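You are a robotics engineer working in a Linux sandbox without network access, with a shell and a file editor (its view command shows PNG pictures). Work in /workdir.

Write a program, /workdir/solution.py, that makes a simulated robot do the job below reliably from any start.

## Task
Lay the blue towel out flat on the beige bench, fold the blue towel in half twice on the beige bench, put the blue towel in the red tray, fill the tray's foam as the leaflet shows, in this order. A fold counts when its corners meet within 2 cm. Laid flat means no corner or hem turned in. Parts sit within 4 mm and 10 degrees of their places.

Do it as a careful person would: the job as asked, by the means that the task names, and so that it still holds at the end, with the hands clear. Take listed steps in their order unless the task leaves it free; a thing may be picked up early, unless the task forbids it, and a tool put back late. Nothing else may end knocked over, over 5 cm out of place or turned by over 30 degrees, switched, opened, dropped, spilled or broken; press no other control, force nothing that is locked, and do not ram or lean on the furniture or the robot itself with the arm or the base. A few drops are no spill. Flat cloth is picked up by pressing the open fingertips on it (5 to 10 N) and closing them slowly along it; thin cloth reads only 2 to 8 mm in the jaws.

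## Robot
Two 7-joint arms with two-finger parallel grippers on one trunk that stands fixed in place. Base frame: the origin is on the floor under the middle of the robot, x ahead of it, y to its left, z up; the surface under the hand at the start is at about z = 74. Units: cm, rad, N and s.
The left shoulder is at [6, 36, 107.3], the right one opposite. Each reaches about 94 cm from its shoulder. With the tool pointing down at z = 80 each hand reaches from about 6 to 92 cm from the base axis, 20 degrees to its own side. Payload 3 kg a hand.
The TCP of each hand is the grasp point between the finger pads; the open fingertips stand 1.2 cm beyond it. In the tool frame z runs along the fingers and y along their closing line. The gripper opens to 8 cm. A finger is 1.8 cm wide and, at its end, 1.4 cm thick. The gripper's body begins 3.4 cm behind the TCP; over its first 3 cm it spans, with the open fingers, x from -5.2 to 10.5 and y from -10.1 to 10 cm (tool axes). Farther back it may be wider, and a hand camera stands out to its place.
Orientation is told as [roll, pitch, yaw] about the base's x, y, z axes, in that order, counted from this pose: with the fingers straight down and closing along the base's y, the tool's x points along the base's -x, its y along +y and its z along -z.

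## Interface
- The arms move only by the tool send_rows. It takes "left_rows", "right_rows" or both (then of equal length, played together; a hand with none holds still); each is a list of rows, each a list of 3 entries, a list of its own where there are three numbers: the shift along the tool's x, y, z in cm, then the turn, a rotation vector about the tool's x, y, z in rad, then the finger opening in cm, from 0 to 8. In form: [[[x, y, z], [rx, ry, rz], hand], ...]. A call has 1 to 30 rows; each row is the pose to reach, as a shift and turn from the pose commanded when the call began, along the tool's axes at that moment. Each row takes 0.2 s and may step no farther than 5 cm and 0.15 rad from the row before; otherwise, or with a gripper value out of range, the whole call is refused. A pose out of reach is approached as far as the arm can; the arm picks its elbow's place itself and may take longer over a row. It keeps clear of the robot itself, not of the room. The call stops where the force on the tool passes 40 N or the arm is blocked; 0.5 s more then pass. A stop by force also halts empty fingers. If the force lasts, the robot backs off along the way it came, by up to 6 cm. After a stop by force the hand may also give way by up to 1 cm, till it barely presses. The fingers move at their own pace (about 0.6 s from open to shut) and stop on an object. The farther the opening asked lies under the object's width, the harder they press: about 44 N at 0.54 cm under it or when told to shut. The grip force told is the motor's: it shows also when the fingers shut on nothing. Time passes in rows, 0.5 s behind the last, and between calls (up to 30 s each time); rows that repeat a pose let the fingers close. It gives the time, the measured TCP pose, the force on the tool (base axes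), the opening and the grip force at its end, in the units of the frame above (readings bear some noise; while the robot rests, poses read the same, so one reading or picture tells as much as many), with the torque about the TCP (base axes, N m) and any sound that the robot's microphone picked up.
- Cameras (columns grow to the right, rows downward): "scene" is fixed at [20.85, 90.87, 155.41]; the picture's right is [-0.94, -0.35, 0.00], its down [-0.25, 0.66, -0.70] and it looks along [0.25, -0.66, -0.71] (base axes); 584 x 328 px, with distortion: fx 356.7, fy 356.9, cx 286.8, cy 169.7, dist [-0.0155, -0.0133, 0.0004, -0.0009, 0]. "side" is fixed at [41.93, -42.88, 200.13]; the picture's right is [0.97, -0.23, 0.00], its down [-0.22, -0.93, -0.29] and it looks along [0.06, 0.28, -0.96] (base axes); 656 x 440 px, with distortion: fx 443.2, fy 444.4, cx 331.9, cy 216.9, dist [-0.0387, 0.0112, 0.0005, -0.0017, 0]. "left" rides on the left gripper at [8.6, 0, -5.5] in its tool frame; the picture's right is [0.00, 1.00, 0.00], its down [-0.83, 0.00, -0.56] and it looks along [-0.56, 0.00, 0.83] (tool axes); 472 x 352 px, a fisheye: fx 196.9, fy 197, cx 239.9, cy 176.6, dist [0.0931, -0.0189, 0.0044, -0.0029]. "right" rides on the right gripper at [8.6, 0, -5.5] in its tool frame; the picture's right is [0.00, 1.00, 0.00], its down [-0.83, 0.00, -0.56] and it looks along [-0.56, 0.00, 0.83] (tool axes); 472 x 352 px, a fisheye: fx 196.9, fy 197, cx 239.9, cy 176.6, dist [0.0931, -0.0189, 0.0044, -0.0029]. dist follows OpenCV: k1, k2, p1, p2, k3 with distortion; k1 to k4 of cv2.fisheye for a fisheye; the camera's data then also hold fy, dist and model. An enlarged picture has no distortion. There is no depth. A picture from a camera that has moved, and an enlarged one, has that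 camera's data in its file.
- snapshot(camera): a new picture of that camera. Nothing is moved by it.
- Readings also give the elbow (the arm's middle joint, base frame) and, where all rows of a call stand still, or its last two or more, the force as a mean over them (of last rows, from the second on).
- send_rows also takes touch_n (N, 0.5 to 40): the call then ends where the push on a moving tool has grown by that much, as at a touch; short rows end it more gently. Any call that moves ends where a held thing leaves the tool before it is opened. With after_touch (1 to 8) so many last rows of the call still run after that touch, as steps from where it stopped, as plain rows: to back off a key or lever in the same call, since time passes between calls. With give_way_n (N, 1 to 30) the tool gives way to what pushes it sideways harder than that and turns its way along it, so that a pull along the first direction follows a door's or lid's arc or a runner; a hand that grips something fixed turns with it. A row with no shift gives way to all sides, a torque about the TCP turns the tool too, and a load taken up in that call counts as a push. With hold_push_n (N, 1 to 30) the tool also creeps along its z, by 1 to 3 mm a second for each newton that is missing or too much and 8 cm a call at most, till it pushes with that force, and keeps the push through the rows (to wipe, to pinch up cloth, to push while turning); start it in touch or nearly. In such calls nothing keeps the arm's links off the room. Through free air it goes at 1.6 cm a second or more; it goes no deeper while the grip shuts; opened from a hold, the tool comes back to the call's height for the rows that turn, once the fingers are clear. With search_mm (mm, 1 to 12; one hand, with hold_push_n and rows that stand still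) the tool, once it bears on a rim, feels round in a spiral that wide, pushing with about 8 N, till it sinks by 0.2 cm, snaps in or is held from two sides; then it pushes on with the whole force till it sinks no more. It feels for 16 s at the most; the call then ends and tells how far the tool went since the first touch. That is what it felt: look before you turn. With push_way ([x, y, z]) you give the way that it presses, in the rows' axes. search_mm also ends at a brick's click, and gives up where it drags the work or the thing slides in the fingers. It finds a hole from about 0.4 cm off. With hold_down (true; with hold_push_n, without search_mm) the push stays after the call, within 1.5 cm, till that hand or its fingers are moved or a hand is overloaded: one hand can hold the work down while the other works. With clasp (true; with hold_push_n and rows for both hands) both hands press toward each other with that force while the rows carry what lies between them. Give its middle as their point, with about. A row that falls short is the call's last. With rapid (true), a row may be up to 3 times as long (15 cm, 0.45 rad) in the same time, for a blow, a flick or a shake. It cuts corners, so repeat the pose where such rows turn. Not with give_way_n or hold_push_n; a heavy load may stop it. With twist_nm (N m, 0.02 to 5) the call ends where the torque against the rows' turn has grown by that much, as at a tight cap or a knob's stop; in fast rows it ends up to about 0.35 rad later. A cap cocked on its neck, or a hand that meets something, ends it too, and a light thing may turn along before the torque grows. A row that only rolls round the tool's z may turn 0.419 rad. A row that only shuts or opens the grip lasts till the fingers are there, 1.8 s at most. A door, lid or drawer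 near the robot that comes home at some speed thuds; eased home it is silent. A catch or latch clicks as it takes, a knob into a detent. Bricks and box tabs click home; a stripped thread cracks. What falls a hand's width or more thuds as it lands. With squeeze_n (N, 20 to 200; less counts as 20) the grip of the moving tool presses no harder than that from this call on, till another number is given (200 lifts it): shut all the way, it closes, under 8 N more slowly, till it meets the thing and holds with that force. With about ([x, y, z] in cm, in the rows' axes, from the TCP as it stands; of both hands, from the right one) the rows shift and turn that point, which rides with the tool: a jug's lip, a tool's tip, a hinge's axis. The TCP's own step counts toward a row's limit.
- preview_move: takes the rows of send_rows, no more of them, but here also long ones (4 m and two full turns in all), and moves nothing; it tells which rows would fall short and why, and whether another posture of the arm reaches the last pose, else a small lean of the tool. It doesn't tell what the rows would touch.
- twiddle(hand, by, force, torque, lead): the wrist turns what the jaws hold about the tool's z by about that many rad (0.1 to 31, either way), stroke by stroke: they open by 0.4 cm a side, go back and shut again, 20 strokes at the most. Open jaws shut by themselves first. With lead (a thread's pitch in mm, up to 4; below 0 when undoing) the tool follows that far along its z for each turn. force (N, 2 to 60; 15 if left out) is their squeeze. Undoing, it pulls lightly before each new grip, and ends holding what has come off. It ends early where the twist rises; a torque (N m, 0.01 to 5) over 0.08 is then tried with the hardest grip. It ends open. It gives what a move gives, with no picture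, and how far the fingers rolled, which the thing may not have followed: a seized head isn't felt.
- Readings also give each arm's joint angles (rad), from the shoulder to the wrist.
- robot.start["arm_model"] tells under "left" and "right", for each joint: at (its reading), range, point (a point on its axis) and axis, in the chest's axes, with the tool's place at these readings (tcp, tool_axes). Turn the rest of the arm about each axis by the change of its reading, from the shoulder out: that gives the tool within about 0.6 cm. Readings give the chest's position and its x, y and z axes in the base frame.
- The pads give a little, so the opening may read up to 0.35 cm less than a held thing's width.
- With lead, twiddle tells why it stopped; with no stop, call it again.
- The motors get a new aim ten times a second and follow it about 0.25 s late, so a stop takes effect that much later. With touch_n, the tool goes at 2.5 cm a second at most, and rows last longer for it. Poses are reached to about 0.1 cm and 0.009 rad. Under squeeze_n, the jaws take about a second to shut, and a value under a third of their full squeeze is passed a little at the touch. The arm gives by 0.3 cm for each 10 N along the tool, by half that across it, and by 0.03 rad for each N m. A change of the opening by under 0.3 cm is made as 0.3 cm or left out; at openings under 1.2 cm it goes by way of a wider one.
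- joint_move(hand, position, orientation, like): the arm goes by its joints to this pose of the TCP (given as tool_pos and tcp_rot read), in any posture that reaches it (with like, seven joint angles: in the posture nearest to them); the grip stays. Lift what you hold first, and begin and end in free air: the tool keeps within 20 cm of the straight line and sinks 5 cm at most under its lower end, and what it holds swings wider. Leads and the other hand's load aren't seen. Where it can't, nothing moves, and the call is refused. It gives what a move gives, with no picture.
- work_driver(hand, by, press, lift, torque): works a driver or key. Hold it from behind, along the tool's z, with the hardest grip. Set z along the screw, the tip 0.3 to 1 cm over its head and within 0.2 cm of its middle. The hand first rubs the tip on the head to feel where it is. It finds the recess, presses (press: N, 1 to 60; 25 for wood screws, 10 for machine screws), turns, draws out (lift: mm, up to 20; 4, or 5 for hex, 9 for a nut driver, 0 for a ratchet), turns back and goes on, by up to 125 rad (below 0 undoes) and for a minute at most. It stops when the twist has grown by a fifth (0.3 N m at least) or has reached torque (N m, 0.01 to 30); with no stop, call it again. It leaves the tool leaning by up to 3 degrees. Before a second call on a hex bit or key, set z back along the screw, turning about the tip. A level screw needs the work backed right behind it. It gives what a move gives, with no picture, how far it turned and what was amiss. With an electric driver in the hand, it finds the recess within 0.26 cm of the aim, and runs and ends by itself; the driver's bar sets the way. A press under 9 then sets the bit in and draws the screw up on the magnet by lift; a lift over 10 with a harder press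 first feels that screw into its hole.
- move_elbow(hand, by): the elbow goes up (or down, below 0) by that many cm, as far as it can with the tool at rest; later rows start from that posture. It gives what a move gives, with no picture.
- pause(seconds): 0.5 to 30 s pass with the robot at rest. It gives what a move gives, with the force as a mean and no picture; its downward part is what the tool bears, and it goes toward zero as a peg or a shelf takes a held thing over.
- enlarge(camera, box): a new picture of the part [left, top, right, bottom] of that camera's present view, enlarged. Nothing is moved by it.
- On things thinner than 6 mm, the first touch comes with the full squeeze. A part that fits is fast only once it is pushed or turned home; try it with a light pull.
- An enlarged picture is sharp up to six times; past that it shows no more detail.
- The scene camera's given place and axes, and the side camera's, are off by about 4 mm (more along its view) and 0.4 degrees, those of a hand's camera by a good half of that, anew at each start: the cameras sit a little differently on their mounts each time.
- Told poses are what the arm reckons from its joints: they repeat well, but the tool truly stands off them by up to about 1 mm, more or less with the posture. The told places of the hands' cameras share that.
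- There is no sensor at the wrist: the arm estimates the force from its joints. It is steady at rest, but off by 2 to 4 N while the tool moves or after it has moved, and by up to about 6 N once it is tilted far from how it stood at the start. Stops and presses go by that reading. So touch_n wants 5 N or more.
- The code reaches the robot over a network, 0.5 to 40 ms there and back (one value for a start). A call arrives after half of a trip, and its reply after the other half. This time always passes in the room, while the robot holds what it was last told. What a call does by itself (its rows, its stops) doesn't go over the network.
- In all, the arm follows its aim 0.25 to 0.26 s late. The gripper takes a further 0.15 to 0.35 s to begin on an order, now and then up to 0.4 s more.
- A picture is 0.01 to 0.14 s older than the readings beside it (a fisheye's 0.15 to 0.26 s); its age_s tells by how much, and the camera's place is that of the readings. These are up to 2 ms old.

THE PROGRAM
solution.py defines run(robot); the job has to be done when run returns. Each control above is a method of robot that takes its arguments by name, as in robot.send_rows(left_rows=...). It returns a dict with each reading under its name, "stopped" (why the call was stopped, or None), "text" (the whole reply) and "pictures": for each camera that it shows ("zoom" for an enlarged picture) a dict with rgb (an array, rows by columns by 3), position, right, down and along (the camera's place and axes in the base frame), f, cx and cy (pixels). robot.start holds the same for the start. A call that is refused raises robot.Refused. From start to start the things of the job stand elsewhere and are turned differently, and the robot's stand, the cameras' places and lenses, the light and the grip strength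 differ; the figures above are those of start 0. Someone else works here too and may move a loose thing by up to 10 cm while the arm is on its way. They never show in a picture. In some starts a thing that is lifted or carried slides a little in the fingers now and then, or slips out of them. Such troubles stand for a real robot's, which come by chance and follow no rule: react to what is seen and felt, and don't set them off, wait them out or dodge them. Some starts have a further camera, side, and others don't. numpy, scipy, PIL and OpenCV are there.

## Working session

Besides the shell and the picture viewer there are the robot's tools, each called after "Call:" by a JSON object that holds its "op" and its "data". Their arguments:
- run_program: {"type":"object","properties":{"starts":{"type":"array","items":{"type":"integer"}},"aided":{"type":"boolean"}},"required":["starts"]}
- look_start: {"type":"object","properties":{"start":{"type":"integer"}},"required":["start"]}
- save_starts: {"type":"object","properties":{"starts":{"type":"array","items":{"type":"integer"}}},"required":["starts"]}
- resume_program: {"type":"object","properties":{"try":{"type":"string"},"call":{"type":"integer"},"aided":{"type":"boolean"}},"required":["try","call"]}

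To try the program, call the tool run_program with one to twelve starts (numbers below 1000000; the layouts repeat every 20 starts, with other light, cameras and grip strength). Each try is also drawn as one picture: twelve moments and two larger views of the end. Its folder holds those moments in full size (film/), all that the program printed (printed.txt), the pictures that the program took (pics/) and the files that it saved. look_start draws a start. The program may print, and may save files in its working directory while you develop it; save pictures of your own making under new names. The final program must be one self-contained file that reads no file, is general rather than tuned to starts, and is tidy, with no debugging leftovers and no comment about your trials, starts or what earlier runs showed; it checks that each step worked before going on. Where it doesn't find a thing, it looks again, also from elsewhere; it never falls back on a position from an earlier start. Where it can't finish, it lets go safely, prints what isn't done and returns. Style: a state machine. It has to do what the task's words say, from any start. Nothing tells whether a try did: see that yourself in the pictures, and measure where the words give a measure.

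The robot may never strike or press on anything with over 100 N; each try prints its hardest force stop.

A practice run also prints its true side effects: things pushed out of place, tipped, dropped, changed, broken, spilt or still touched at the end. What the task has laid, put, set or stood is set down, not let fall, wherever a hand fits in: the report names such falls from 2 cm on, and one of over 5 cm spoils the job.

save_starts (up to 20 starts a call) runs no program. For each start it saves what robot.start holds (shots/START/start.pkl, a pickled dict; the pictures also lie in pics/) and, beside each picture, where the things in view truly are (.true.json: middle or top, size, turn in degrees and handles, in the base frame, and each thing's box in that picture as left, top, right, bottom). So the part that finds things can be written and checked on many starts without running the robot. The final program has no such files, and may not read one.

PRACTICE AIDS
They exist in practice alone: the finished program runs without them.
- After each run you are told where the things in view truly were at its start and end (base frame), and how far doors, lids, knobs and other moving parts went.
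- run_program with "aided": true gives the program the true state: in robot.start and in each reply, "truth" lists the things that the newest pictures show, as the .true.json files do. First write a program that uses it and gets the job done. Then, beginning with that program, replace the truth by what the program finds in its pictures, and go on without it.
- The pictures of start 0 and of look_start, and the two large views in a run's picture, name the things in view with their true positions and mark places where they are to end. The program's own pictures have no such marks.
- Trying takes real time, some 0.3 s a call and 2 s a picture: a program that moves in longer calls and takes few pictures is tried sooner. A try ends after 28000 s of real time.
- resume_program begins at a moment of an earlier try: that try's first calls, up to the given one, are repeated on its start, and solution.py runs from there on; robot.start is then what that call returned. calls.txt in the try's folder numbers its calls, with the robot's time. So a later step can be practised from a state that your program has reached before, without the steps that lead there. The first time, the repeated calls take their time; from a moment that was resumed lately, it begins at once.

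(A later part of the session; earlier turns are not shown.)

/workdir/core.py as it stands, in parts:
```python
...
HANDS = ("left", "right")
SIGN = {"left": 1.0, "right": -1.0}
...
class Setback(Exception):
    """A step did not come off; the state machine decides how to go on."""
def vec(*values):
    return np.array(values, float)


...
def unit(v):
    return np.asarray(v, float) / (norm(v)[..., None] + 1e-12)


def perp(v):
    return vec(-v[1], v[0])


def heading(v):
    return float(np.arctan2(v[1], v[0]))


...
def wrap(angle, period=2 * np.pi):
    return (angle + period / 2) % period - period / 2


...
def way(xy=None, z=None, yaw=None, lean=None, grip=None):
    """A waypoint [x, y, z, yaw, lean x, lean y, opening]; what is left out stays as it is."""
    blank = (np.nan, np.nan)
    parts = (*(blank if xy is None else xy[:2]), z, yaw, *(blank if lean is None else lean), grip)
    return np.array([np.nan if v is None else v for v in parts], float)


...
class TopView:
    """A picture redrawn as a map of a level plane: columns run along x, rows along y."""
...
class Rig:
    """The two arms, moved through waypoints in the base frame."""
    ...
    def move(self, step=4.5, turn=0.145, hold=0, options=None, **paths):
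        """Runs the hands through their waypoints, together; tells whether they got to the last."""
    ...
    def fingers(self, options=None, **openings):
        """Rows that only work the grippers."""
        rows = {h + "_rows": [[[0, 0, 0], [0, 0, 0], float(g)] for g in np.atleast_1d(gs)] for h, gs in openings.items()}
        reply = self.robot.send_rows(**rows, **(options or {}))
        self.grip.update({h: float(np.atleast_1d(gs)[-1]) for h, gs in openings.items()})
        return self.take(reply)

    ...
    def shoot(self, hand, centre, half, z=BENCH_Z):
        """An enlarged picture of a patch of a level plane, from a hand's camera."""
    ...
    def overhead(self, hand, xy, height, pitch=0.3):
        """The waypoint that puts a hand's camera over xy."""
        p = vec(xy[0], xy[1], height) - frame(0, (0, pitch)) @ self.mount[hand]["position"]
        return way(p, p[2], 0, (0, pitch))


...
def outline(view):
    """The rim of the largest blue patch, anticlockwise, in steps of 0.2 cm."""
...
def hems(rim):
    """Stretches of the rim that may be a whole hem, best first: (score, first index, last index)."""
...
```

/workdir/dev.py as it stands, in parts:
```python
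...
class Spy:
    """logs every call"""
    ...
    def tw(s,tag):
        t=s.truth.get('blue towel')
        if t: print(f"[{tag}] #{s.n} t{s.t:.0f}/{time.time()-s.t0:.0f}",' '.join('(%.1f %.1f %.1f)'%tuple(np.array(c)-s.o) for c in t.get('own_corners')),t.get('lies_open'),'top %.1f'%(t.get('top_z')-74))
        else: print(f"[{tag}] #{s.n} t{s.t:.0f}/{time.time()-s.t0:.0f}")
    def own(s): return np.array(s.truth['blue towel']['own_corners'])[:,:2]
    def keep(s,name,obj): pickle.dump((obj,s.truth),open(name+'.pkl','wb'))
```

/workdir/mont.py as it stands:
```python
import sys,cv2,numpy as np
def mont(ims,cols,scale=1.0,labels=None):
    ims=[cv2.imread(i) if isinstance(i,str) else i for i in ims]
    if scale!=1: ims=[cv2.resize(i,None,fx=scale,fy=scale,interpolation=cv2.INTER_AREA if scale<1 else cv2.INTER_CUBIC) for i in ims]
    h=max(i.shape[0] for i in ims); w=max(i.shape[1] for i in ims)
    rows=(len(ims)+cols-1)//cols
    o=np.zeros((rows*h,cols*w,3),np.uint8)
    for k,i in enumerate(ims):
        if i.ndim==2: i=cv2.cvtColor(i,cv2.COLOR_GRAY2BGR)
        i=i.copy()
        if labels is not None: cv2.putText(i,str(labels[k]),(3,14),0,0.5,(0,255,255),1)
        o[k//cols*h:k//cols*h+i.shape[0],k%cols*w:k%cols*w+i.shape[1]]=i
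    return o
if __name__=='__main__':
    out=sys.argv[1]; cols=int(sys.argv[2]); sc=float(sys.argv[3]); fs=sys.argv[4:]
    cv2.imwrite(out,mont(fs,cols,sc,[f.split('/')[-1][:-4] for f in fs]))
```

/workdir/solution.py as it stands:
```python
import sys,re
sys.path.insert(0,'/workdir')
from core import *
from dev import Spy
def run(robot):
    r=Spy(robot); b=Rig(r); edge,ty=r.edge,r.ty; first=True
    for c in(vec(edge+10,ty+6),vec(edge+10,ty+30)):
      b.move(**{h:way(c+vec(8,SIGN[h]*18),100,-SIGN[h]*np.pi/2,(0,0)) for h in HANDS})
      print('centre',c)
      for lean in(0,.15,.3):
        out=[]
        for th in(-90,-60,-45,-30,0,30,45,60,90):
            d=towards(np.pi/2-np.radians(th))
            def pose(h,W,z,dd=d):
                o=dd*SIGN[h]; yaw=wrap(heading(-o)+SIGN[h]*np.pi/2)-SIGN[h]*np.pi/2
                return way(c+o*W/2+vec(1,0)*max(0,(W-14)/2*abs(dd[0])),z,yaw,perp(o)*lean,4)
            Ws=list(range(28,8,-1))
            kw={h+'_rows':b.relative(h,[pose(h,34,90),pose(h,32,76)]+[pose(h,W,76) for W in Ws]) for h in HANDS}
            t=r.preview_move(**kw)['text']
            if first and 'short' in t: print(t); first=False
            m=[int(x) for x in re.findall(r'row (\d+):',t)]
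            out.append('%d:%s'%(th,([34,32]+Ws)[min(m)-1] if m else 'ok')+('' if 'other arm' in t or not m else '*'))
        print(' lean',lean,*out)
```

```bash
cd /workdir; cat dev.py; cat runs/012_start13/solution.py; cat show.py; ls runs | tail -30
```

```text
import re,sys,os,time,pickle
import numpy as np
np.set_printoptions(precision=2,suppress=True,legacy='1.25',linewidth=200)
class Spy:
    """logs every call"""
    def __init__(s,robot):
        s._r=robot; s.start=robot.start; s.Refused=robot.Refused; s.truth={}; s.n=0; s.t0=time.time(); s.t=0
        s.f=open('calls.log','w',buffering=1); s._see(robot.start)
        s.no=int(os.getcwd().split('start')[-1].split('_')[0])
        s.T=pickle.load(open('/workdir/data/truth.pkl','rb'))[s.no%20]
        s.edge=s.T['beige bench_top']['top'][0]-23.75; s.ty=s.T['red tray']['centre'][1]+11.5; s.o=np.array([s.edge,s.ty,74])
        sys.stdout=open('log.txt','w',buffering=1)
    def _see(s,r):
        for t in r.get('truth',[]): s.truth[t['name']+('_top' if 'top' in t else '')]=t
    def __getattr__(s,name):
        fn=getattr(s._r,name)
        def call(**kw):
            r=fn(**kw); s._see(r); s.n+=1
            o=' '.join(f'{k}={v}' for k,v in kw.items() if not k.endswith('rows'))
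            hs=[h for h in('left','right') if h+'_rows' in kw or kw.get('hand')==h]
            l=f"{s.n} {name} {o}"
            if 'left_tool_pos' in r:
                s.t=r['time']; l+=f" t{r['time']}"
                for h in hs: l+=f" |{h[0]}{len(kw.get(h+'_rows',[]))} {r[h+'_tool_pos']} {np.round(r[h+'_tcp_rot'],2).tolist()} w{r[h+'_gripper_width']} F{r[h+'_ft_force']} q{np.round(r[h+'_joint angles'],1).tolist()}"
            known=('tool_pos','tcp_rot','ft_force','torque:','gripper_width','grip_force','joint angles','elbow:','joints allow','chest ','time:','mean force','stops so far')
            ex=[x for x in r['text'].split('\n') if x.strip() and not any(k in x for k in known)] if name not in('snapshot','enlarge') else []
            if ex:
                l+=' !! '+' / '.join(ex)
                if name!='preview_move': print(f'  !!{s.n}',re.sub(r' out of reach, approached as far as the arm can| \(the readings are from after the stop\)|; the commanded pose is now the measured one|the force on the tool passed its| \(1 is at the shoulder\)','',' / '.join(ex))[:150])
            s.f.write(l.replace(', ',',')+'\n')
            return r
        return call
    def tw(s,tag):
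        t=s.truth.get('blue towel')
        if t: print(f"[{tag}] #{s.n} t{s.t:.0f}/{time.time()-s.t0:.0f}",' '.join('(%.1f %.1f %.1f)'%tuple(np.array(c)-s.o) for c in t.get('own_corners')),t.get('lies_open'),'top %.1f'%(t.get('top_z')-74))
        else: print(f"[{tag}] #{s.n} t{s.t:.0f}/{time.time()-s.t0:.0f}")
    def own(s): return np.array(s.truth['blue towel']['own_corners'])[:,:2]
    def keep(s,name,obj): pickle.dump((obj,s.truth),open(name+'.pkl','wb'))
import sys
sys.path.insert(0,'/workdir')
from core import *
from dev import Spy
L=33.2
STY={'side':(0.,(1.7,1.3),4.),'side2':(0.,(3.4,1.3),4.),'perp':(np.pi/2,(1.8,1.5),4.),'diag':(np.pi/4,(1.6,1.6),4.4)}
VAR=[dict(zl=75.3,f='side',t0=0,t1=0,z=76.8,f2='perp'),dict(zl=75.6,f='side',t0=0,t1=.45,z=76.8,f2='par'),dict(zl=75.3,f='perp',t0=0,t1=0,z=79,f2='perp'),
     dict(zl=75.6,f='side2',t0=0,t1=.3,z=77.5,f2='par'),dict(zl=75.3,f='diag',t0=0,t1=0,z=78,f2='perp'),dict(zl=75.6,f='perp',t0=0,t1=.3,z=81,f2='par')]
def run(robot):
    try: go(Spy(robot))
    except Setback as e: print('ABORT',e)
def go(r):
    b=Rig(r); v=VAR[r.no//20%6]; print(v)
    edge,ty=r.edge,r.ty; yc=ty+20
    def mv(**k):
        if not b.move(**k): raise Setback('move')
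    def view(c,half=19,z=116,tag=''):
        up=lambda h:way(z=max(90,b.pos[h][2]))
        mv(hold=1,left=[up('left'),way((max(46,edge+10),yc+30),108,0,(0,0),8)],right=[up('right'),b.overhead('right',(c[0]-2,c[1]),z)])
        s=b.shoot('right',c,half); r.tw(tag); r.keep(tag,s); return outline(TopView(s,c,half+3,74.3))
    def corner(P,i,s):
        N=len(P); h=unit(P[(i+s*22)%N]-P[(i+s*3)%N]); return P[i],h,perp(h)*s
    def plan(hand,c,h,n,sty):
        a,(u,w),g=STY[sty]; line=h*np.cos(a)+n*np.sin(a)
        return c+h*u+n*w,heading(n)-SIGN[hand]*a,line*np.cos(a)**2,g
    def pinch(T,lean=(0,0)):
        mv(**{h:[way(p,max(84,b.pos[h][2]-16),y,lean,g),way(z=77),way(z=75.9)] for h,(p,y,l,g) in T.items()})
        b.move(step=.25,hold=1,**{h:way(z=75.15+abs(lean[1])*.5) for h in T})
        print('   pressed',[(round(b.pos[h][2],2),b.force[h][2]) for h in T],end='')
        b.move(hold=3,options=dict(hold_push_n=8),**{h:[way(p+l*g/2*k/6,grip=g*(1-k/6)) for k in range(1,7)] for h,(p,y,l,g) in T.items()})
        print(' shut',[(b.width[h],round(b.pos[h][2],2)) for h in T],end='')
        if max(b.width[h] for h in T)>.5: b.fingers(**{h:0 for h in T}); print(' again',[b.width[h] for h in T],end='')
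        b.move(step=1.5,**{h:way(z=78.5) for h in T}); print(' lifted',[b.width[h] for h in T])
        if min(b.width[h] for h in T)<.12: raise Setback('miss')
    def two(x,z,W,yaws=None,t=0.):
        return {h:way((x,yc+SIGN[h]*W/2),z,yaws[h] if yaws else None,(0,t)) for h in HANDS}
    def path(*ws,**k): return mv(left=[w['left'] for w in ws],right=[w['right'] for w in ws],**k)
    def stretch(x,z,W,t=0.):
        path(two(x,z,W,t=t),hold=2); f0=b.force['right'][1]-b.force['left'][1]
        for k in range(8):
            W+=.6; path(two(x,z,W,t=t),hold=1); f=b.force['right'][1]-b.force['left'][1]-f0
            if f>4.5: break
        print('   W %.1f f %.1f'%(W,f)); return W-.6
    c=r.truth['blue towel']['centre']; P=view(c,16,112,'heap'); sc,i,j=hems(P)[0]
    pinch({'left':plan('left',*corner(P,i,1),'perp'),'right':plan('right',*corner(P,j,-1),'perp')})
    yaws={h:-SIGN[h]*np.pi/2 for h in HANDS}
    mv(**{h:way(z=86) for h in HANDS}); path(two(edge+24,109,25,yaws))
    W=stretch(edge+24,109,26.4)
    path(two(edge+38,106,W),hold=3)
    xe=edge+5.5
    path(two(edge+37,103,W),two(edge+31,99,W),two(xe+5,79,W),two(xe,76.2,W),step=2.5)
    b.move(step=.3,**{h:way(z=v['zl']) for h in HANDS}); b.shoot('left',b.pos['left'],6); r.tw('laid')
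    b.move(hold=2,**{h:[way(b.pos[h][:2]-vec(2.2*k/5,0),v['zl'],grip=4.4*k/5) for k in range(1,6)] for h in HANDS})
    mid=vec(edge+18,yc); P=view(mid,tag='flat')
    # fold 1
    C=r.own(); N=len(P); i,j=[int(norm(P-C[k]).argmin()) for k in(3,2)]; sty=v['f']
    pinch({'left':plan('left',*corner(P,i,1),sty),'right':plan('right',*corner(P,j,-1),sty)},(0,v['t0']))
    W=b.pos['left'][1]-b.pos['right'][1]; print('W',W); yaws={h:-SIGN[h]*STY[sty][0] for h in HANDS}
    path(two(edge+4,82,W-1.2,yaws),step=2.5); W=stretch(edge+4,82,W-1.2)
    path(two(edge+4.5,92,W,t=v['t1']/2),step=2.5,hold=1)
    r.keep('mid',(r.snapshot(camera='left')['pictures'],r.snapshot(camera='right')['pictures'])); r.tw('up')
    C=r.own(); off={'side':1.0,'side2':1.0,'diag':2.3,'perp':3.0}[sty]+max(0,v['z']-77)*.3; xl,xr=C[0][0]-off,C[1][0]-off; yc=(C[0][1]+C[1][1])/2; xf=(xl+xr)/2; R=L/2-off
    ws=[two(xf-R+R*np.cos(a)*.97,75.4+(R-1.3)*np.sin(a),W,t=v['t1']) for a in np.radians([70,50,32,18]) if 75.4+(R-1.3)*np.sin(a)>v['z']+1]
    e=two(xf,v['z'],W,t=v['t1']); e['left'][0]=xl; e['right'][0]=xr
    path(*ws,e,step=2.5); b.shoot('left',b.pos['left'],6); r.tw('down')
    b.move(hold=2,**{h:[way(b.pos[h][:2]+vec(0,SIGN[h]*(sty[:4]=='side')*k*.3),grip=k*1.1) for k in range(1,5)] for h in HANDS})
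    mv(**{h:way(b.pos[h][:2]+vec(1,0),83) for h in HANDS})
    P=view(vec(edge+17,yc),z=112,tag='fold1'); print('strip',P.min(0)-r.o[:2],P.max(0)-r.o[:2])
    # fold 2
    xm=(P[:,0].min()+P[:,0].max())/2; near=P[np.abs(P[:,0]-xm)<1.5]; y0,y1=near[:,1].min(),near[:,1].max()
    if v['f2']=='perp': T=(vec(xm,max(y0+2.4,ty+5)),0.,vec(0,0),4.4); off=3.8
    else: T=(vec(xm,y0+1.5),np.pi/2,vec(0,0),4.4); off=1.2
    pinch({'right':T}); R=(y1-y0)/2-off; ym=(y0+y1)/2; t1=0 if v['f2']=='perp' else -.5
    mv(step=2.5,right=[way((xm,ym-R*np.cos(a)),75.8+(R-1)*np.sin(a)) for a in np.radians([25,45,70,90])]); b.shoot('right',b.pos['right'],10,82); r.tw('up2')
    mv(step=2.5,right=[way((xm,ym-R*np.cos(a)),75.8+(R-1)*np.sin(a),lean=(t1,0)) for a in np.radians([110,135,155])]+[way((xm,ym+R),78.5)]); b.shoot('right',b.pos['right'],10); r.tw('down2')
    b.fingers(right=6)
    P=view(vec(xm,ym+8),13,105,tag='fold2')
import sys,glob,re
from mont import *
# show.py run 'cam regex' scale [last n]
run=sys.argv[1]; pat=sys.argv[2]; sc=float(sys.argv[3]); n=int(sys.argv[4]) if len(sys.argv)>4 else 99
ds=sorted(glob.glob(f'runs/{run}*'),key=lambda d:int(re.findall(r'start(\d+)',d)[0]))
L=[[f for f in sorted(glob.glob(d+'/pics/*.png'),key=lambda f:int(f.split('/')[-1].split('_')[0])) if re.search(pat,f.split('/')[-1]) and '/000_' not in f][-n:] for d in ds]
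cols=max(map(len,L)); ims=[];lab=[]
if len(ds)==1: cols=min(cols,int(2000/(480*sc)))
for d,l in zip(ds,L):
    ims+=[cv2.resize(i,None,fx=472/max(i.shape[1],472),fy=472/max(i.shape[1],472),interpolation=cv2.INTER_AREA) for i in map(cv2.imread,l)]; lab+=[d.split('start')[1]+':'+f.split('/')[-1][:-4] for f in l]
    k=(-len(ims))%cols; ims+=[np.zeros((9,9,3),np.uint8)]*k; lab+=['']*k
if n==1: cols=min(len(ims),int(2000/(480*sc)))
cv2.imwrite('tmp/a.png',mont(ims,cols,sc,lab))
006_start33
006_start34
006_start53
006_start54
007_start34
008_start0
008_start13
008_start15
008_start19
008_start3
008_start9
009_start13
010_start109
010_start29
010_start49
010_start69
010_start89
010_start9
011_start13
011_start28
011_start33
011_start8
012_start113
012_start13
012_start33
012_start53
012_start73
012_start93
013_start13
013_start18
```

View /workdir/start0/pics/000_scene.png

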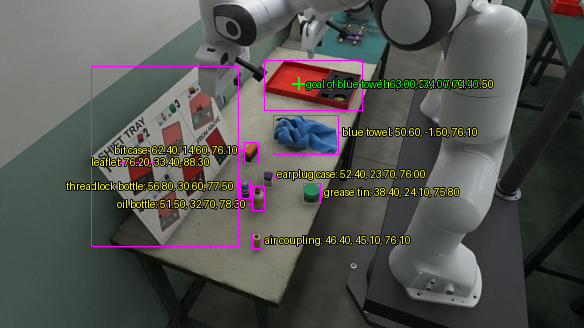

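```bash
cd /workdir; cat kin.py mont.py; ls runs/012_start13 runs/012_start13/pics; cat runs/012_start13/log.txt; python -c "
import pickle
T=pickle.load(open('data/truth.pkl','rb'))[13]
for k,v in T.items(): print(k,v)
"; nproc
```

```text
import numpy as np
from scipy.spatial.transform import Rotation as Rot
class Arm:
    def __init__(s,m,chest):
        s.q0=np.array(m['at']); s.ax=np.array(m['axis']); s.ax/=np.linalg.norm(s.ax,axis=1)[:,None]; s.pt=np.array(m['point'])+chest; s.tcp=np.array(m['tcp'])+chest; s.R0=np.array(m['tool_axes']).T; s.rng=np.array(m['range'])
    def fk(s,q):
        R=np.eye(3); t=np.zeros(3); A=[];P=[]
        for a,p,M in zip(s.ax,s.pt,Rot.from_rotvec(s.ax*(q-s.q0)[:,None]).as_matrix()):
            A.append(R@a); P.append(R@p+t); t=t+R@(p-M@p); R=R@M
        p=R@s.tcp+t; A=np.array(A); P=np.array(P)
        return p,R@s.R0,np.vstack([np.cross(A,p-P).T/50,A.T]),P
    def ik(s,p,R,like,wt=np.array([1,1,2,1,2,1,.2])):
        q=np.array(like,float)
        for i in range(80):
            a,B,J,P=s.fk(q); e=np.r_[(p-a)/50,Rot.from_matrix(R@B.T).as_rotvec()]
            Ji=J.T@np.linalg.inv(J@J.T+1e-4*np.eye(6))
            d=Ji@e+(np.eye(7)-Ji@J)@((like-q)*wt)*(.2 if i<60 else 0)
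            q=np.clip(q+d*min(1,.3/np.abs(d).max()),s.rng[:,0]+.1,s.rng[:,1]-.1)
        return q,np.linalg.norm(e)*50
import sys,cv2,numpy as np
def mont(ims,cols,scale=1.0,labels=None):
    ims=[cv2.imread(i) if isinstance(i,str) else i for i in ims]
    if scale!=1: ims=[cv2.resize(i,None,fx=scale,fy=scale,interpolation=cv2.INTER_AREA if scale<1 else cv2.INTER_CUBIC) for i in ims]
    h=max(i.shape[0] for i in ims); w=max(i.shape[1] for i in ims)
    rows=(len(ims)+cols-1)//cols
    o=np.zeros((rows*h,cols*w,3),np.uint8)
    for k,i in enumerate(ims):
        if i.ndim==2: i=cv2.cvtColor(i,cv2.COLOR_GRAY2BGR)
        i=i.copy()
        if labels is not None: cv2.putText(i,str(labels[k]),(3,14),0,0.5,(0,255,255),1)
        o[k//cols*h:k//cols*h+i.shape[0],k%cols*w:k%cols*w+i.shape[1]]=i
    return o
if __name__=='__main__':
    out=sys.argv[1]; cols=int(sys.argv[2]); sc=float(sys.argv[3]); fs=sys.argv[4:]
    cv2.imwrite(out,mont(fs,cols,sc,[f.split('/')[-1][:-4] for f in fs]))
runs/012_start13:
calls.log
calls.txt
film
film.png
flat.pkl
fold1.pkl
fold2.pkl
heap.pkl
log.txt
mid.pkl
pics
printed.txt
solution.py

runs/012_start13/pics:
000_left.json
000_left.png
000_right.json
000_right.png
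000_scene.json
000_scene.png
000_side.json
000_side.png
002_zoom.json
002_zoom.png
024_zoom.json
024_zoom.png
028_zoom.json
028_zoom.png
045_left.json
045_left.png
046_right.json
046_right.png
048_zoom.json
048_zoom.png
053_zoom.json
053_zoom.png
061_zoom.json
061_zoom.png
064_zoom.json
064_zoom.png
067_zoom.json
067_zoom.png
{'zl': 75.3, 'f': 'side', 't0': 0, 't1': 0, 'z': 76.8, 'f2': 'perp'}
[heap] #2 t2/3 (29.2 17.4 0.1) (35.0 11.9 1.6) (29.6 4.5 1.1) (16.8 24.1 0.1) 0.31 top 5.8
   pressed [(75.34, 3.6), (75.41, 4.5)]  !!5 stopped in row 4 (right hand): the held thing left the tool
 shut [(1.18, 75.35), (1.22, 75.43)] again [0.29, 0.19] lifted [0.29, 0.19]
   W 29.4 f 9.9
[laid] #19 t35/100 (35.5 39.0 0.8) (34.3 6.4 0.1) (5.6 3.7 1.6) (5.4 37.9 0.3) 0.93 top 1.7
[flat] #22 t41/109 (35.5 39.0 0.9) (34.3 6.4 0.1) (3.8 4.1 0.1) (5.3 37.3 0.1) 0.97 top 1.7
   pressed [(75.37, 5.2), (75.37, 6.4)] shut [(0.82, 75.44), (0.24, 75.47)]  !!26 stopped in row 1 (right hand):  limit at 40 N
 again [0.67, 0.24] lifted [0.19, 0.24]
W 26.490000000000002
   W 28.3 f 10.3
[up] #37 t58/163 (26.2 37.2 0.2) (27.4 3.8 0.1) (3.0 6.1 16.7) (2.5 34.7 15.3) 0.7 top 18.4
[down] #39 t62/173 (26.3 37.2 0.1) (27.4 3.8 0.1) (24.9 6.6 1.6) (23.4 35.1 0.4) 0.43 top 3.2
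[fold1] #43 t67/182 (26.3 37.2 0.1) (27.4 3.8 0.1) (25.4 4.1 0.3) (23.5 34.9 0.4) 0.44 top 2.1
strip [13.1   2.91] [30.24 37.6 ]
   pressed [(75.44, 8.5)] shut [(0.24, 75.43)] lifted [0.24]
[up2] #49 t80/226 (26.1 36.9 0.1) (27.0 17.4 0.3) (26.8 28.8 6.8) (23.3 34.3 0.4) 0.3 top 14.2
[down2] #51 t82/235 (26.1 36.9 0.1) (25.9 20.7 1.9) (28.5 31.7 1.2) (24.8 34.9 0.9) 0.24 top 5.4
[fold2] #54 t86/244 (26.1 36.9 0.1) (26.0 20.1 1.2) (28.8 31.5 0.8) (24.9 34.9 0.8) 0.25 top 4.0
blue towel {'name': 'blue towel', 'centre': [61.5, -11.7, 75.9], 'corners': [[69.7, -8.2, 75.7], [51.3, -2.6, 74.1], [50.1, -15.6, 74.4], [65.6, -23.0, 75.1]], 'top_z': 79.8, 'own_corners': [[65.2, -10.1, 74.1], [70.9, -15.6, 75.6], [65.6, -23.0, 75.1], [52.7, -3.4, 74.1]], 'lies_open': 0.31, 'box': [30, 67, 108, 177]}
beige bench_top {'name': 'beige bench', 'top': [59.7, -7.0, 74.0], 'size': [118.0, 47.5], 'yaw': -90.0}
red tray_top {'name': 'red tray', 'top': [63.0, -39.0, 74.4], 'size': [22.2, 21.4], 'yaw': -90.0}
grease tin {'name': 'grease tin', 'centre': [50.2, 22.5, 75.8], 'size': [4.9, 4.9, 3.6], 'yaw': 7.0, 'tilt': 0, 'foot_top_z': [74.0, 77.6], 'box': [204, 44, 240, 78]}
oil bottle {'name': 'oil bottle', 'centre': [42.0, 32.1, 78.3], 'size': [3.2, 3.2, 8.6], 'yaw': -12.0, 'tilt': 0, 'foot_top_z': [74.0, 82.6], 'box': [274, -11, 312, 22]}
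threadlock bottle {'name': 'threadlock bottle', 'centre': [61.6, 21.7, 77.5], 'size': [2.3, 2.3, 7.1], 'yaw': 20.0, 'tilt': 0, 'foot_top_z': [74.0, 81.1], 'box': [213, 121, 228, 145]}
bit case {'name': 'bit case', 'centre': [49.5, 34.5, 76.1], 'size': [5.4, 2.2, 4.2], 'yaw': -66.0, 'tilt': 0, 'foot_top_z': [74.0, 78.2], 'box': [281, 42, 328, 75]}
earplug case {'name': 'earplug case', 'centre': [62.0, 33.5, 76.0], 'size': [2.6, 2.6, 4.0], 'yaw': 24.0, 'tilt': 0, 'foot_top_z': [74.0, 78.0], 'box': [278, 121, 300, 146]}
air coupling {'name': 'air coupling', 'centre': [41.5, 38.9, 76.1], 'size': [2.1, 2.1, 4.2], 'yaw': 105.0, 'tilt': 0, 'foot_top_z': [74.0, 78.2], 'box': [320, -3, 351, 22]}
leaflet {'name': 'leaflet', 'centre': [75.8, 31.4, 88.3], 'size': [42.0, 14.5, 28.7], 'yaw': -94.0, 'tilt': 0, 'foot_top_z': [74.0, 102.7], 'box': [118, 157, 421, 313]}
red tray {'name': 'red tray', 'centre': [56.5, -39.0, 75.5], 'size': [23.0, 35.0, 3.0], 'yaw': -90.0, 'tilt': 0, 'foot_top_z': [74.0, 77.0], 'box': [-3, 45, 70, 188]}
2
```

View /workdir/runs/012_start13/film.png

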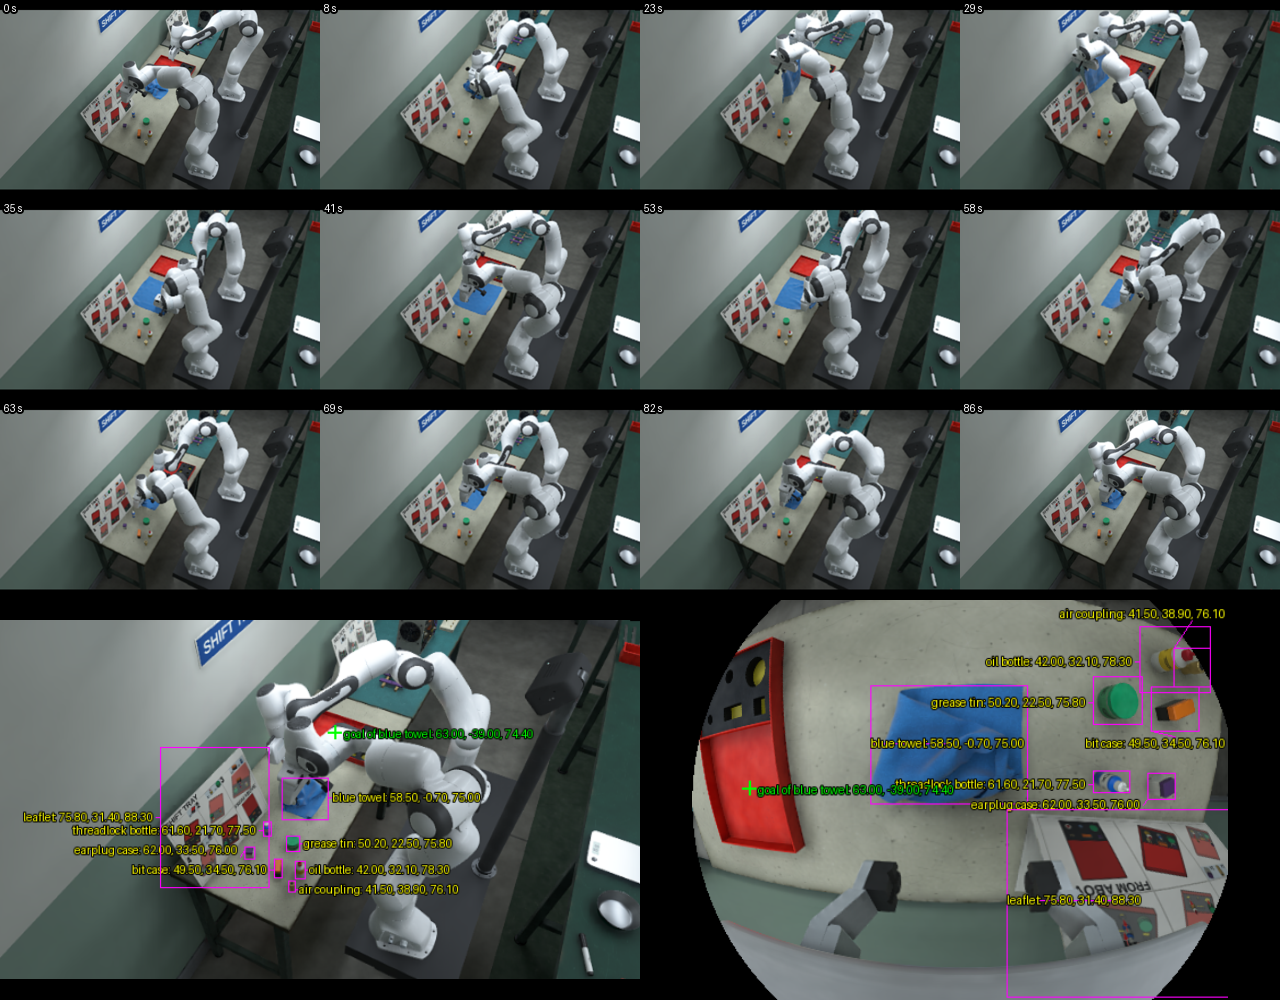

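```bash
cd /workdir; python show.py 012 'zoom' 0.5 7; cat runs/012_start53/calls.txt | head -30
```

```text
1 2.3 s send_rows
2 2.3 s enlarge
3 8.3 s send_rows
4 9.8 s send_rows
5 13.7 s send_rows
6 14.8 s send_rows
7 15.7 s send_rows
8 18.5 s send_rows
9 19.6 s send_rows
10 20.5 s send_rows
11 21.4 s send_rows
12 23.3 s send_rows
13 27.8 s send_rows
14 29.1 s send_rows
15 29.1 s enlarge
16 31.1 s send_rows
17 35.0 s send_rows
18 35.0 s enlarge
19 38.9 s send_rows
20 40.2 s send_rows
21 48.9 s send_rows
22 49.6 s send_rows
23 51.3 s send_rows
24 52.3 s send_rows
25 53.4 s send_rows
26 54.4 s send_rows
27 55.3 s send_rows
28 56.2 s send_rows
29 57.1 s send_rows
30 58.0 s send_rows
```

View /workdir/tmp/a.png

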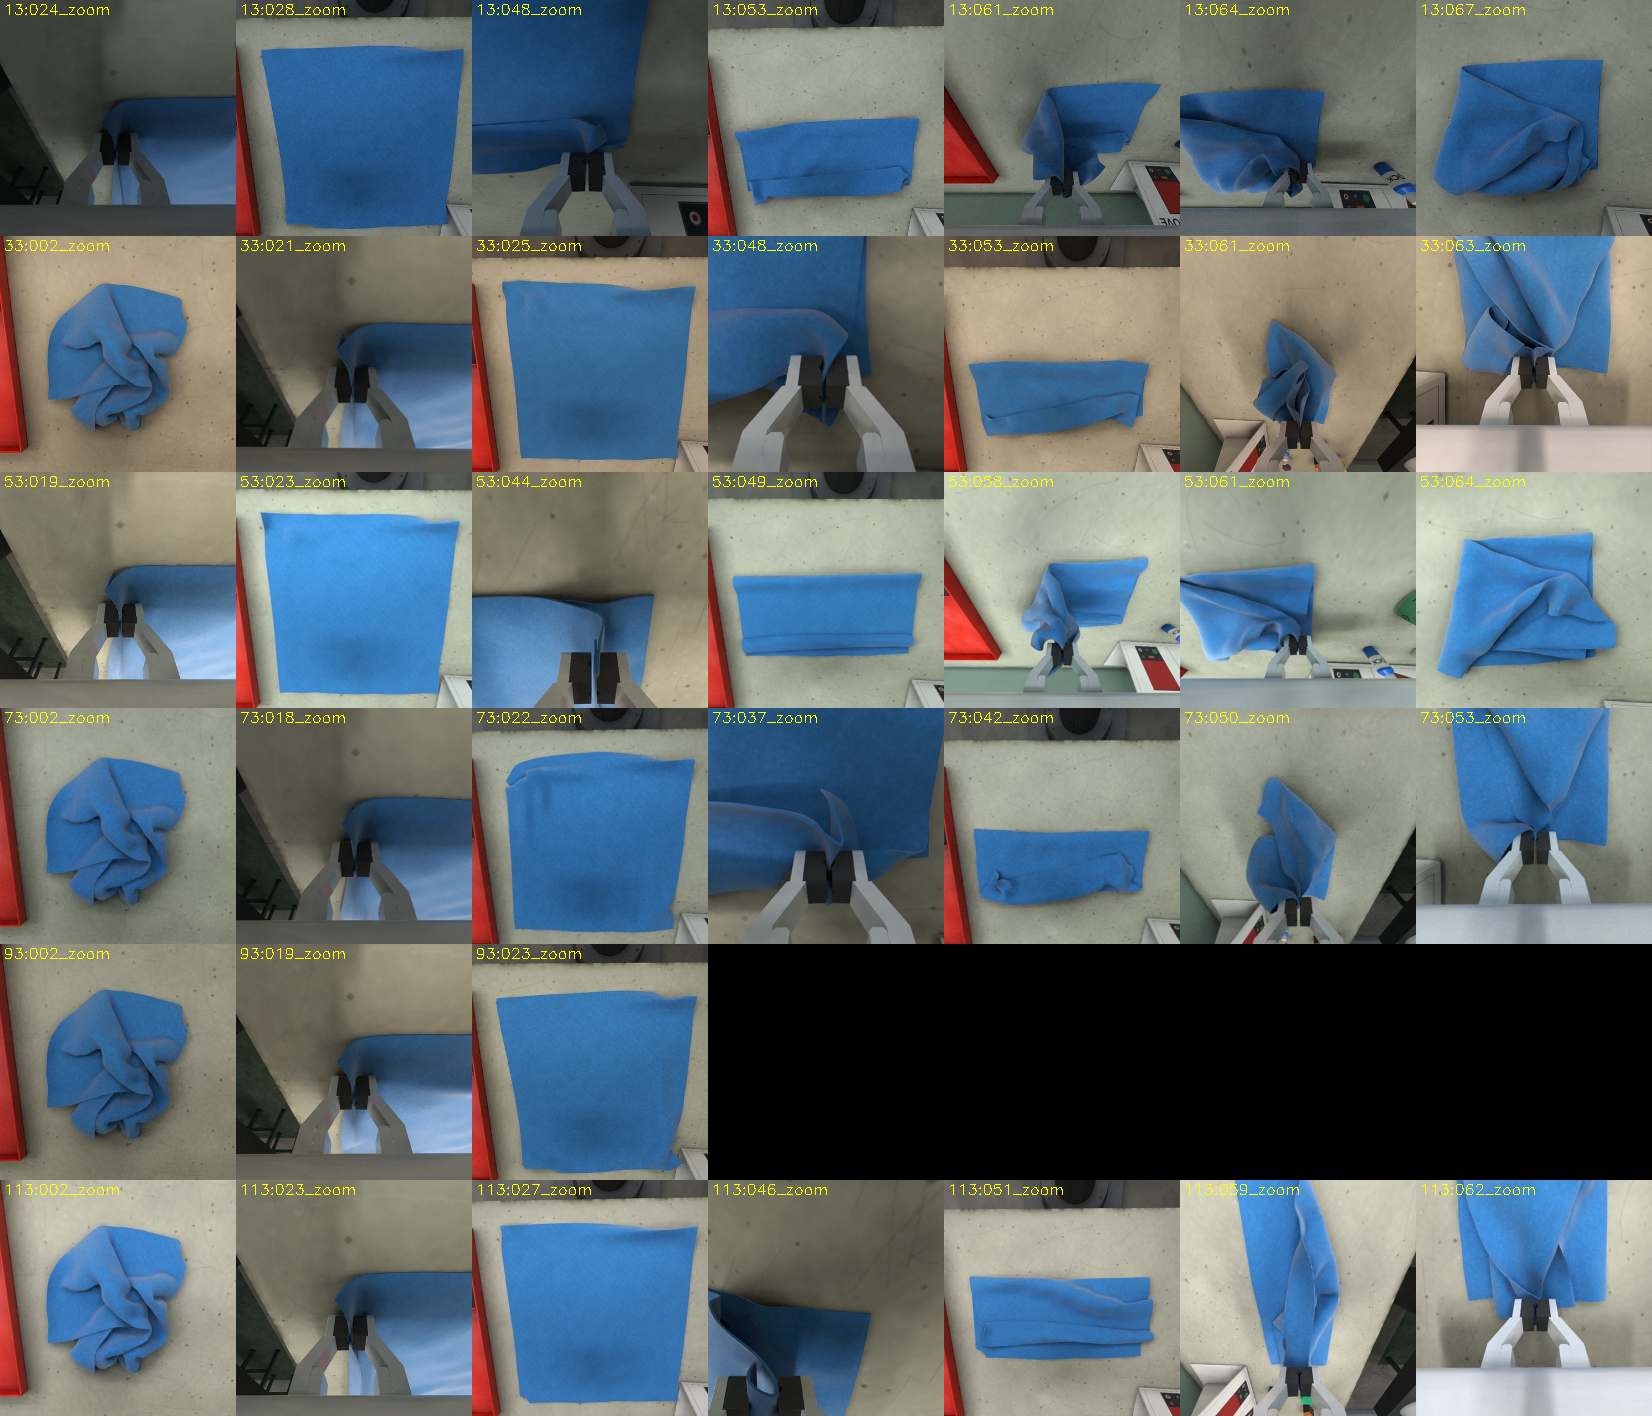

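```bash
cd /workdir; cat > exp.py <<'EOF'
from core import *
from dev import Spy
L=33.2
class X:
    def __init__(s,robot):
        s.r=r=Spy(robot); s.b=Rig(r); s.edge,s.ty=r.edge,r.ty; s.yc=s.ty+20
    def mv(s,**k):
        if not s.b.move(**k): raise Setback('move')
    def view(s,c,half=19,z=116,tag=''):
        b,r=s.b,s.r
        up=lambda h:way(z=max(88,b.pos[h][2]))
        s.mv(hold=1,left=[up('left'),way((max(46,s.edge+10),s.yc+30),108,0,(0,0),8)],right=[up('right'),b.overhead('right',(c[0]-2,c[1]),z)])
        p=b.shoot('right',c,half); r.tw(tag); r.keep(tag,p); return outline(TopView(p,c,half+3,74.3))
    def corner(s,P,i,k):
        N=len(P); h=unit(P[(i+k*22)%N]-P[(i+k*3)%N]); return P[i],h,perp(h)*k
    def pinch(s,T,push=8,z=75.15,lift=78.5,need=.12,n=6):
        # T: hand -> (xy,yaw,shift while closing,opening,lean)
        b=s.b
        s.mv(**{h:[way(p,max(83,b.pos[h][2]-16),y,le,g),way(z=77),way(z=75.9)] for h,(p,y,l,g,le) in T.items()})
        b.move(step=.25,hold=1,**{h:way(z=z) for h in T})
        print('   pressed',[(round(b.pos[h][2],2),b.force[h][2]) for h in T],end='')
        b.move(hold=3,options=dict(hold_push_n=push),**{h:[way(p+l*g/2*k/n,grip=g*(1-k/n)) for k in range(1,n+1)] for h,(p,y,l,g,le) in T.items()})
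        print(' shut',[(b.width[h],round(b.pos[h][2],2)) for h in T],end='')
        if max(b.width[h] for h in T)>.5: b.fingers(**{h:0 for h in T}); print(' again',[b.width[h] for h in T],end='')
        b.move(step=1.5,**{h:way(z=lift) for h in T}); print(' lifted',[b.width[h] for h in T])
        if min(b.width[h] for h in T)<need: raise Setback('miss')
    def two(s,x,z,W,yaws=None,t=0.):
        return {h:way((x,s.yc+SIGN[h]*W/2),z,yaws[h] if yaws else None,(0,t)) for h in HANDS}
    def path(s,*ws,**k): return s.mv(left=[w['left'] for w in ws],right=[w['right'] for w in ws],**k)
    def stretch(s,x,z,W,t=0.):
        b=s.b
        s.path(s.two(x,z,W,t=t),hold=2); f0=b.force['right'][1]-b.force['left'][1]
        for k in range(8):
            W+=.6; s.path(s.two(x,z,W,t=t),hold=1); f=b.force['right'][1]-b.force['left'][1]-f0
            if f>4.5: break
        print('   W %.1f f %.1f'%(W,f)); return W-.6
    def flat(s):
        b,r,edge,two,path=s.b,s.r,s.edge,s.two,s.path
        c=r.truth['blue towel']['centre']; P=s.view(c,16,112,'heap'); sc,i,j=hems(P)[0]; T={}
        for hand,k in(('left',i),('right',j)):
            c,h,n=s.corner(P,k,int(SIGN[hand])); T[hand]=(c+1.8*h+1.5*n,heading(n)-SIGN[hand]*np.pi/2,vec(0,0),4.,(0,0))
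        s.pinch(T)
        yaws={h:-SIGN[h]*np.pi/2 for h in HANDS}
        s.mv(**{h:way(z=86) for h in HANDS}); path(two(edge+24,109,25,yaws))
        W=s.stretch(edge+24,109,26.4)
        xe=edge+5.5
        path(two(edge+38,106,W),hold=3)
        path(two(edge+37,103,W),two(edge+31,99,W),two(xe+5,79,W),two(xe,76.2,W),step=2.5)
        b.move(step=.3,**{h:way(z=75.3) for h in HANDS})
        b.move(hold=2,**{h:[way(b.pos[h][:2]-vec(2.2*k/5,0),75.3,grip=4.4*k/5) for k in range(1,6)] for h in HANDS})
        return s.view(vec(edge+18,s.yc),tag='flat')
EOF
cat > solution.py <<'EOF'
import sys
sys.path.insert(0,'/workdir')
from exp import *
VAR=[dict(d=-1,t=0,zr=75.45,sw=0,g=5,tests='ABC'),dict(d=-1,t=0,zr=76.2,sw=2.5,g=5,tests='DEF'),dict(d=-1,t=.35,zr=76.2,sw=0,g=4.2,tests='GHI'),
     dict(d=1,t=0,zr=75.45,sw=0,g=4.2,tests='JBF'),dict(d=1,t=0,zr=76.2,sw=2.5,g=4.2,tests='AKI'),dict(d=1,t=.35,zr=76.2,sw=2.,g=5,tests='DLC')]
# kind, opening, inset of outer finger face (neg = on the bench), tilt, push, move
TESTS=dict(A=('anti',8,2.2,0,4,0),B=('perp',6,-.8,.05,8,1),C=('perp',8,1.6,0,25,0),D=('anti',8,2.8,0,8,0),E=('perp',6,-.8,0,8,0),F=('perp',5,-.5,.09,8,1),
  G=('perp',5,-.5,.05,20,1),H=('par',8,.4,0,10,0),I=('anti',7,1.6,0,8,0),J=('perp',8,-1,.04,8,0),K=('par',5,0,0,25,0),L=('perp',4,-.3,0,20,1))
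def run(robot):
    try: go(X(robot))
    except Setback as e: print('ABORT',e)
def go(s):
    b,r,edge,two,path=s.b,s.r,s.edge,s.two,s.path; v=VAR[r.no//20%6]; print(v)
    P=s.flat(); C=r.own(); xm=C[:,0].mean(); band=P[np.abs(P[:,0]-xm)<1]; yl,yr=band[:,1].max(),band[:,1].min()
    def mid(y): 
        q=P[np.abs(P[:,1]-y)<.5]; return (q[:,0].min()+q[:,0].max())/2
    s.pinch({'left':(vec(mid(yl-3),yl-1.4),-np.pi/2,vec(0,0),v['g'],(0,0)),'right':(vec(mid(yr+3),yr+1.4),np.pi/2,vec(0,0),v['g'],(0,0))})
    W=b.pos['left'][1]-b.pos['right'][1]; print('W',W); d=v['d']; x0=edge+16-d*8.5; xe=x0+d*17; t=-d*v['t']
    path(two(xm,86,W-1),step=2.5); W=s.stretch(x0,93,W-1.2); b.shoot('left',b.pos['left'],12,84); r.tw('up')
    path(two(x0,91,W),two(x0+d,88,W,t=t/3),two(x0+5*d,85.5,W,t=t),two(xe-3.5*d,78.5,W,t=t),two(xe,76.4,W,t=t),step=2)
    b.move(step=.3,**{h:way(z=v['zr']) for h in HANDS}); b.shoot('left',b.pos['left'],6); r.tw('down')
    b.move(hold=1,**{h:[way(b.pos[h][:2]+vec(d*2.*k/5,0),v['zr'],grip=4*k/5) for k in range(1,6)]+[way(b.pos[h][:2]+vec(d*(2+v['sw']),0))] for h in HANDS})
    P=s.view(vec(edge+16,s.yc),z=112,tag='fold1'); print('strip',P.min(0)-r.o[:2],P.max(0)-r.o[:2])
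    C=r.own(); C=C[np.argsort(C[:,1])]; n=vec(d,0)
    spots=[(C[2:].mean(0),-1),(C.mean(0),0),(C[:2].mean(0),1)]
    for name,(c,sy) in zip(v['tests'],spots):
        kind,g,ins,tilt,push,mo=TESTS[name]; print(name,TESTS[name])
        if kind=='anti' and sy:
            tip=P[np.argmin((P-c)@vec(d,sy))]; p=tip+unit(vec(d,sy))*ins; line=perp(vec(d,sy)); 
        else:
            y=c[1]+sy*3.2; q=P[np.abs(P[:,1]-y)<.5]; e=q[np.argmin(q@n)]
            if kind=='par': p=e+n*ins; line=perp(n)
            else: p=e+n*(ins+g/2); line=n
        yaw=wrap(heading(line)-np.pi/2-.8,np.pi)+.8
        s.pinch({'right':(p,yaw,n*mo,g,(0,-d*tilt))},push=push,lift=80,need=0,z=75.15+tilt*g/2)
        b.shoot('right',b.pos['right'],5,77); r.tw('test')
        b.move(step=1.5,right=way(p-n*1.5,76.3)); b.fingers(right=5); s.mv(right=way(z=82))
EOF
```

```text
(no output)
```

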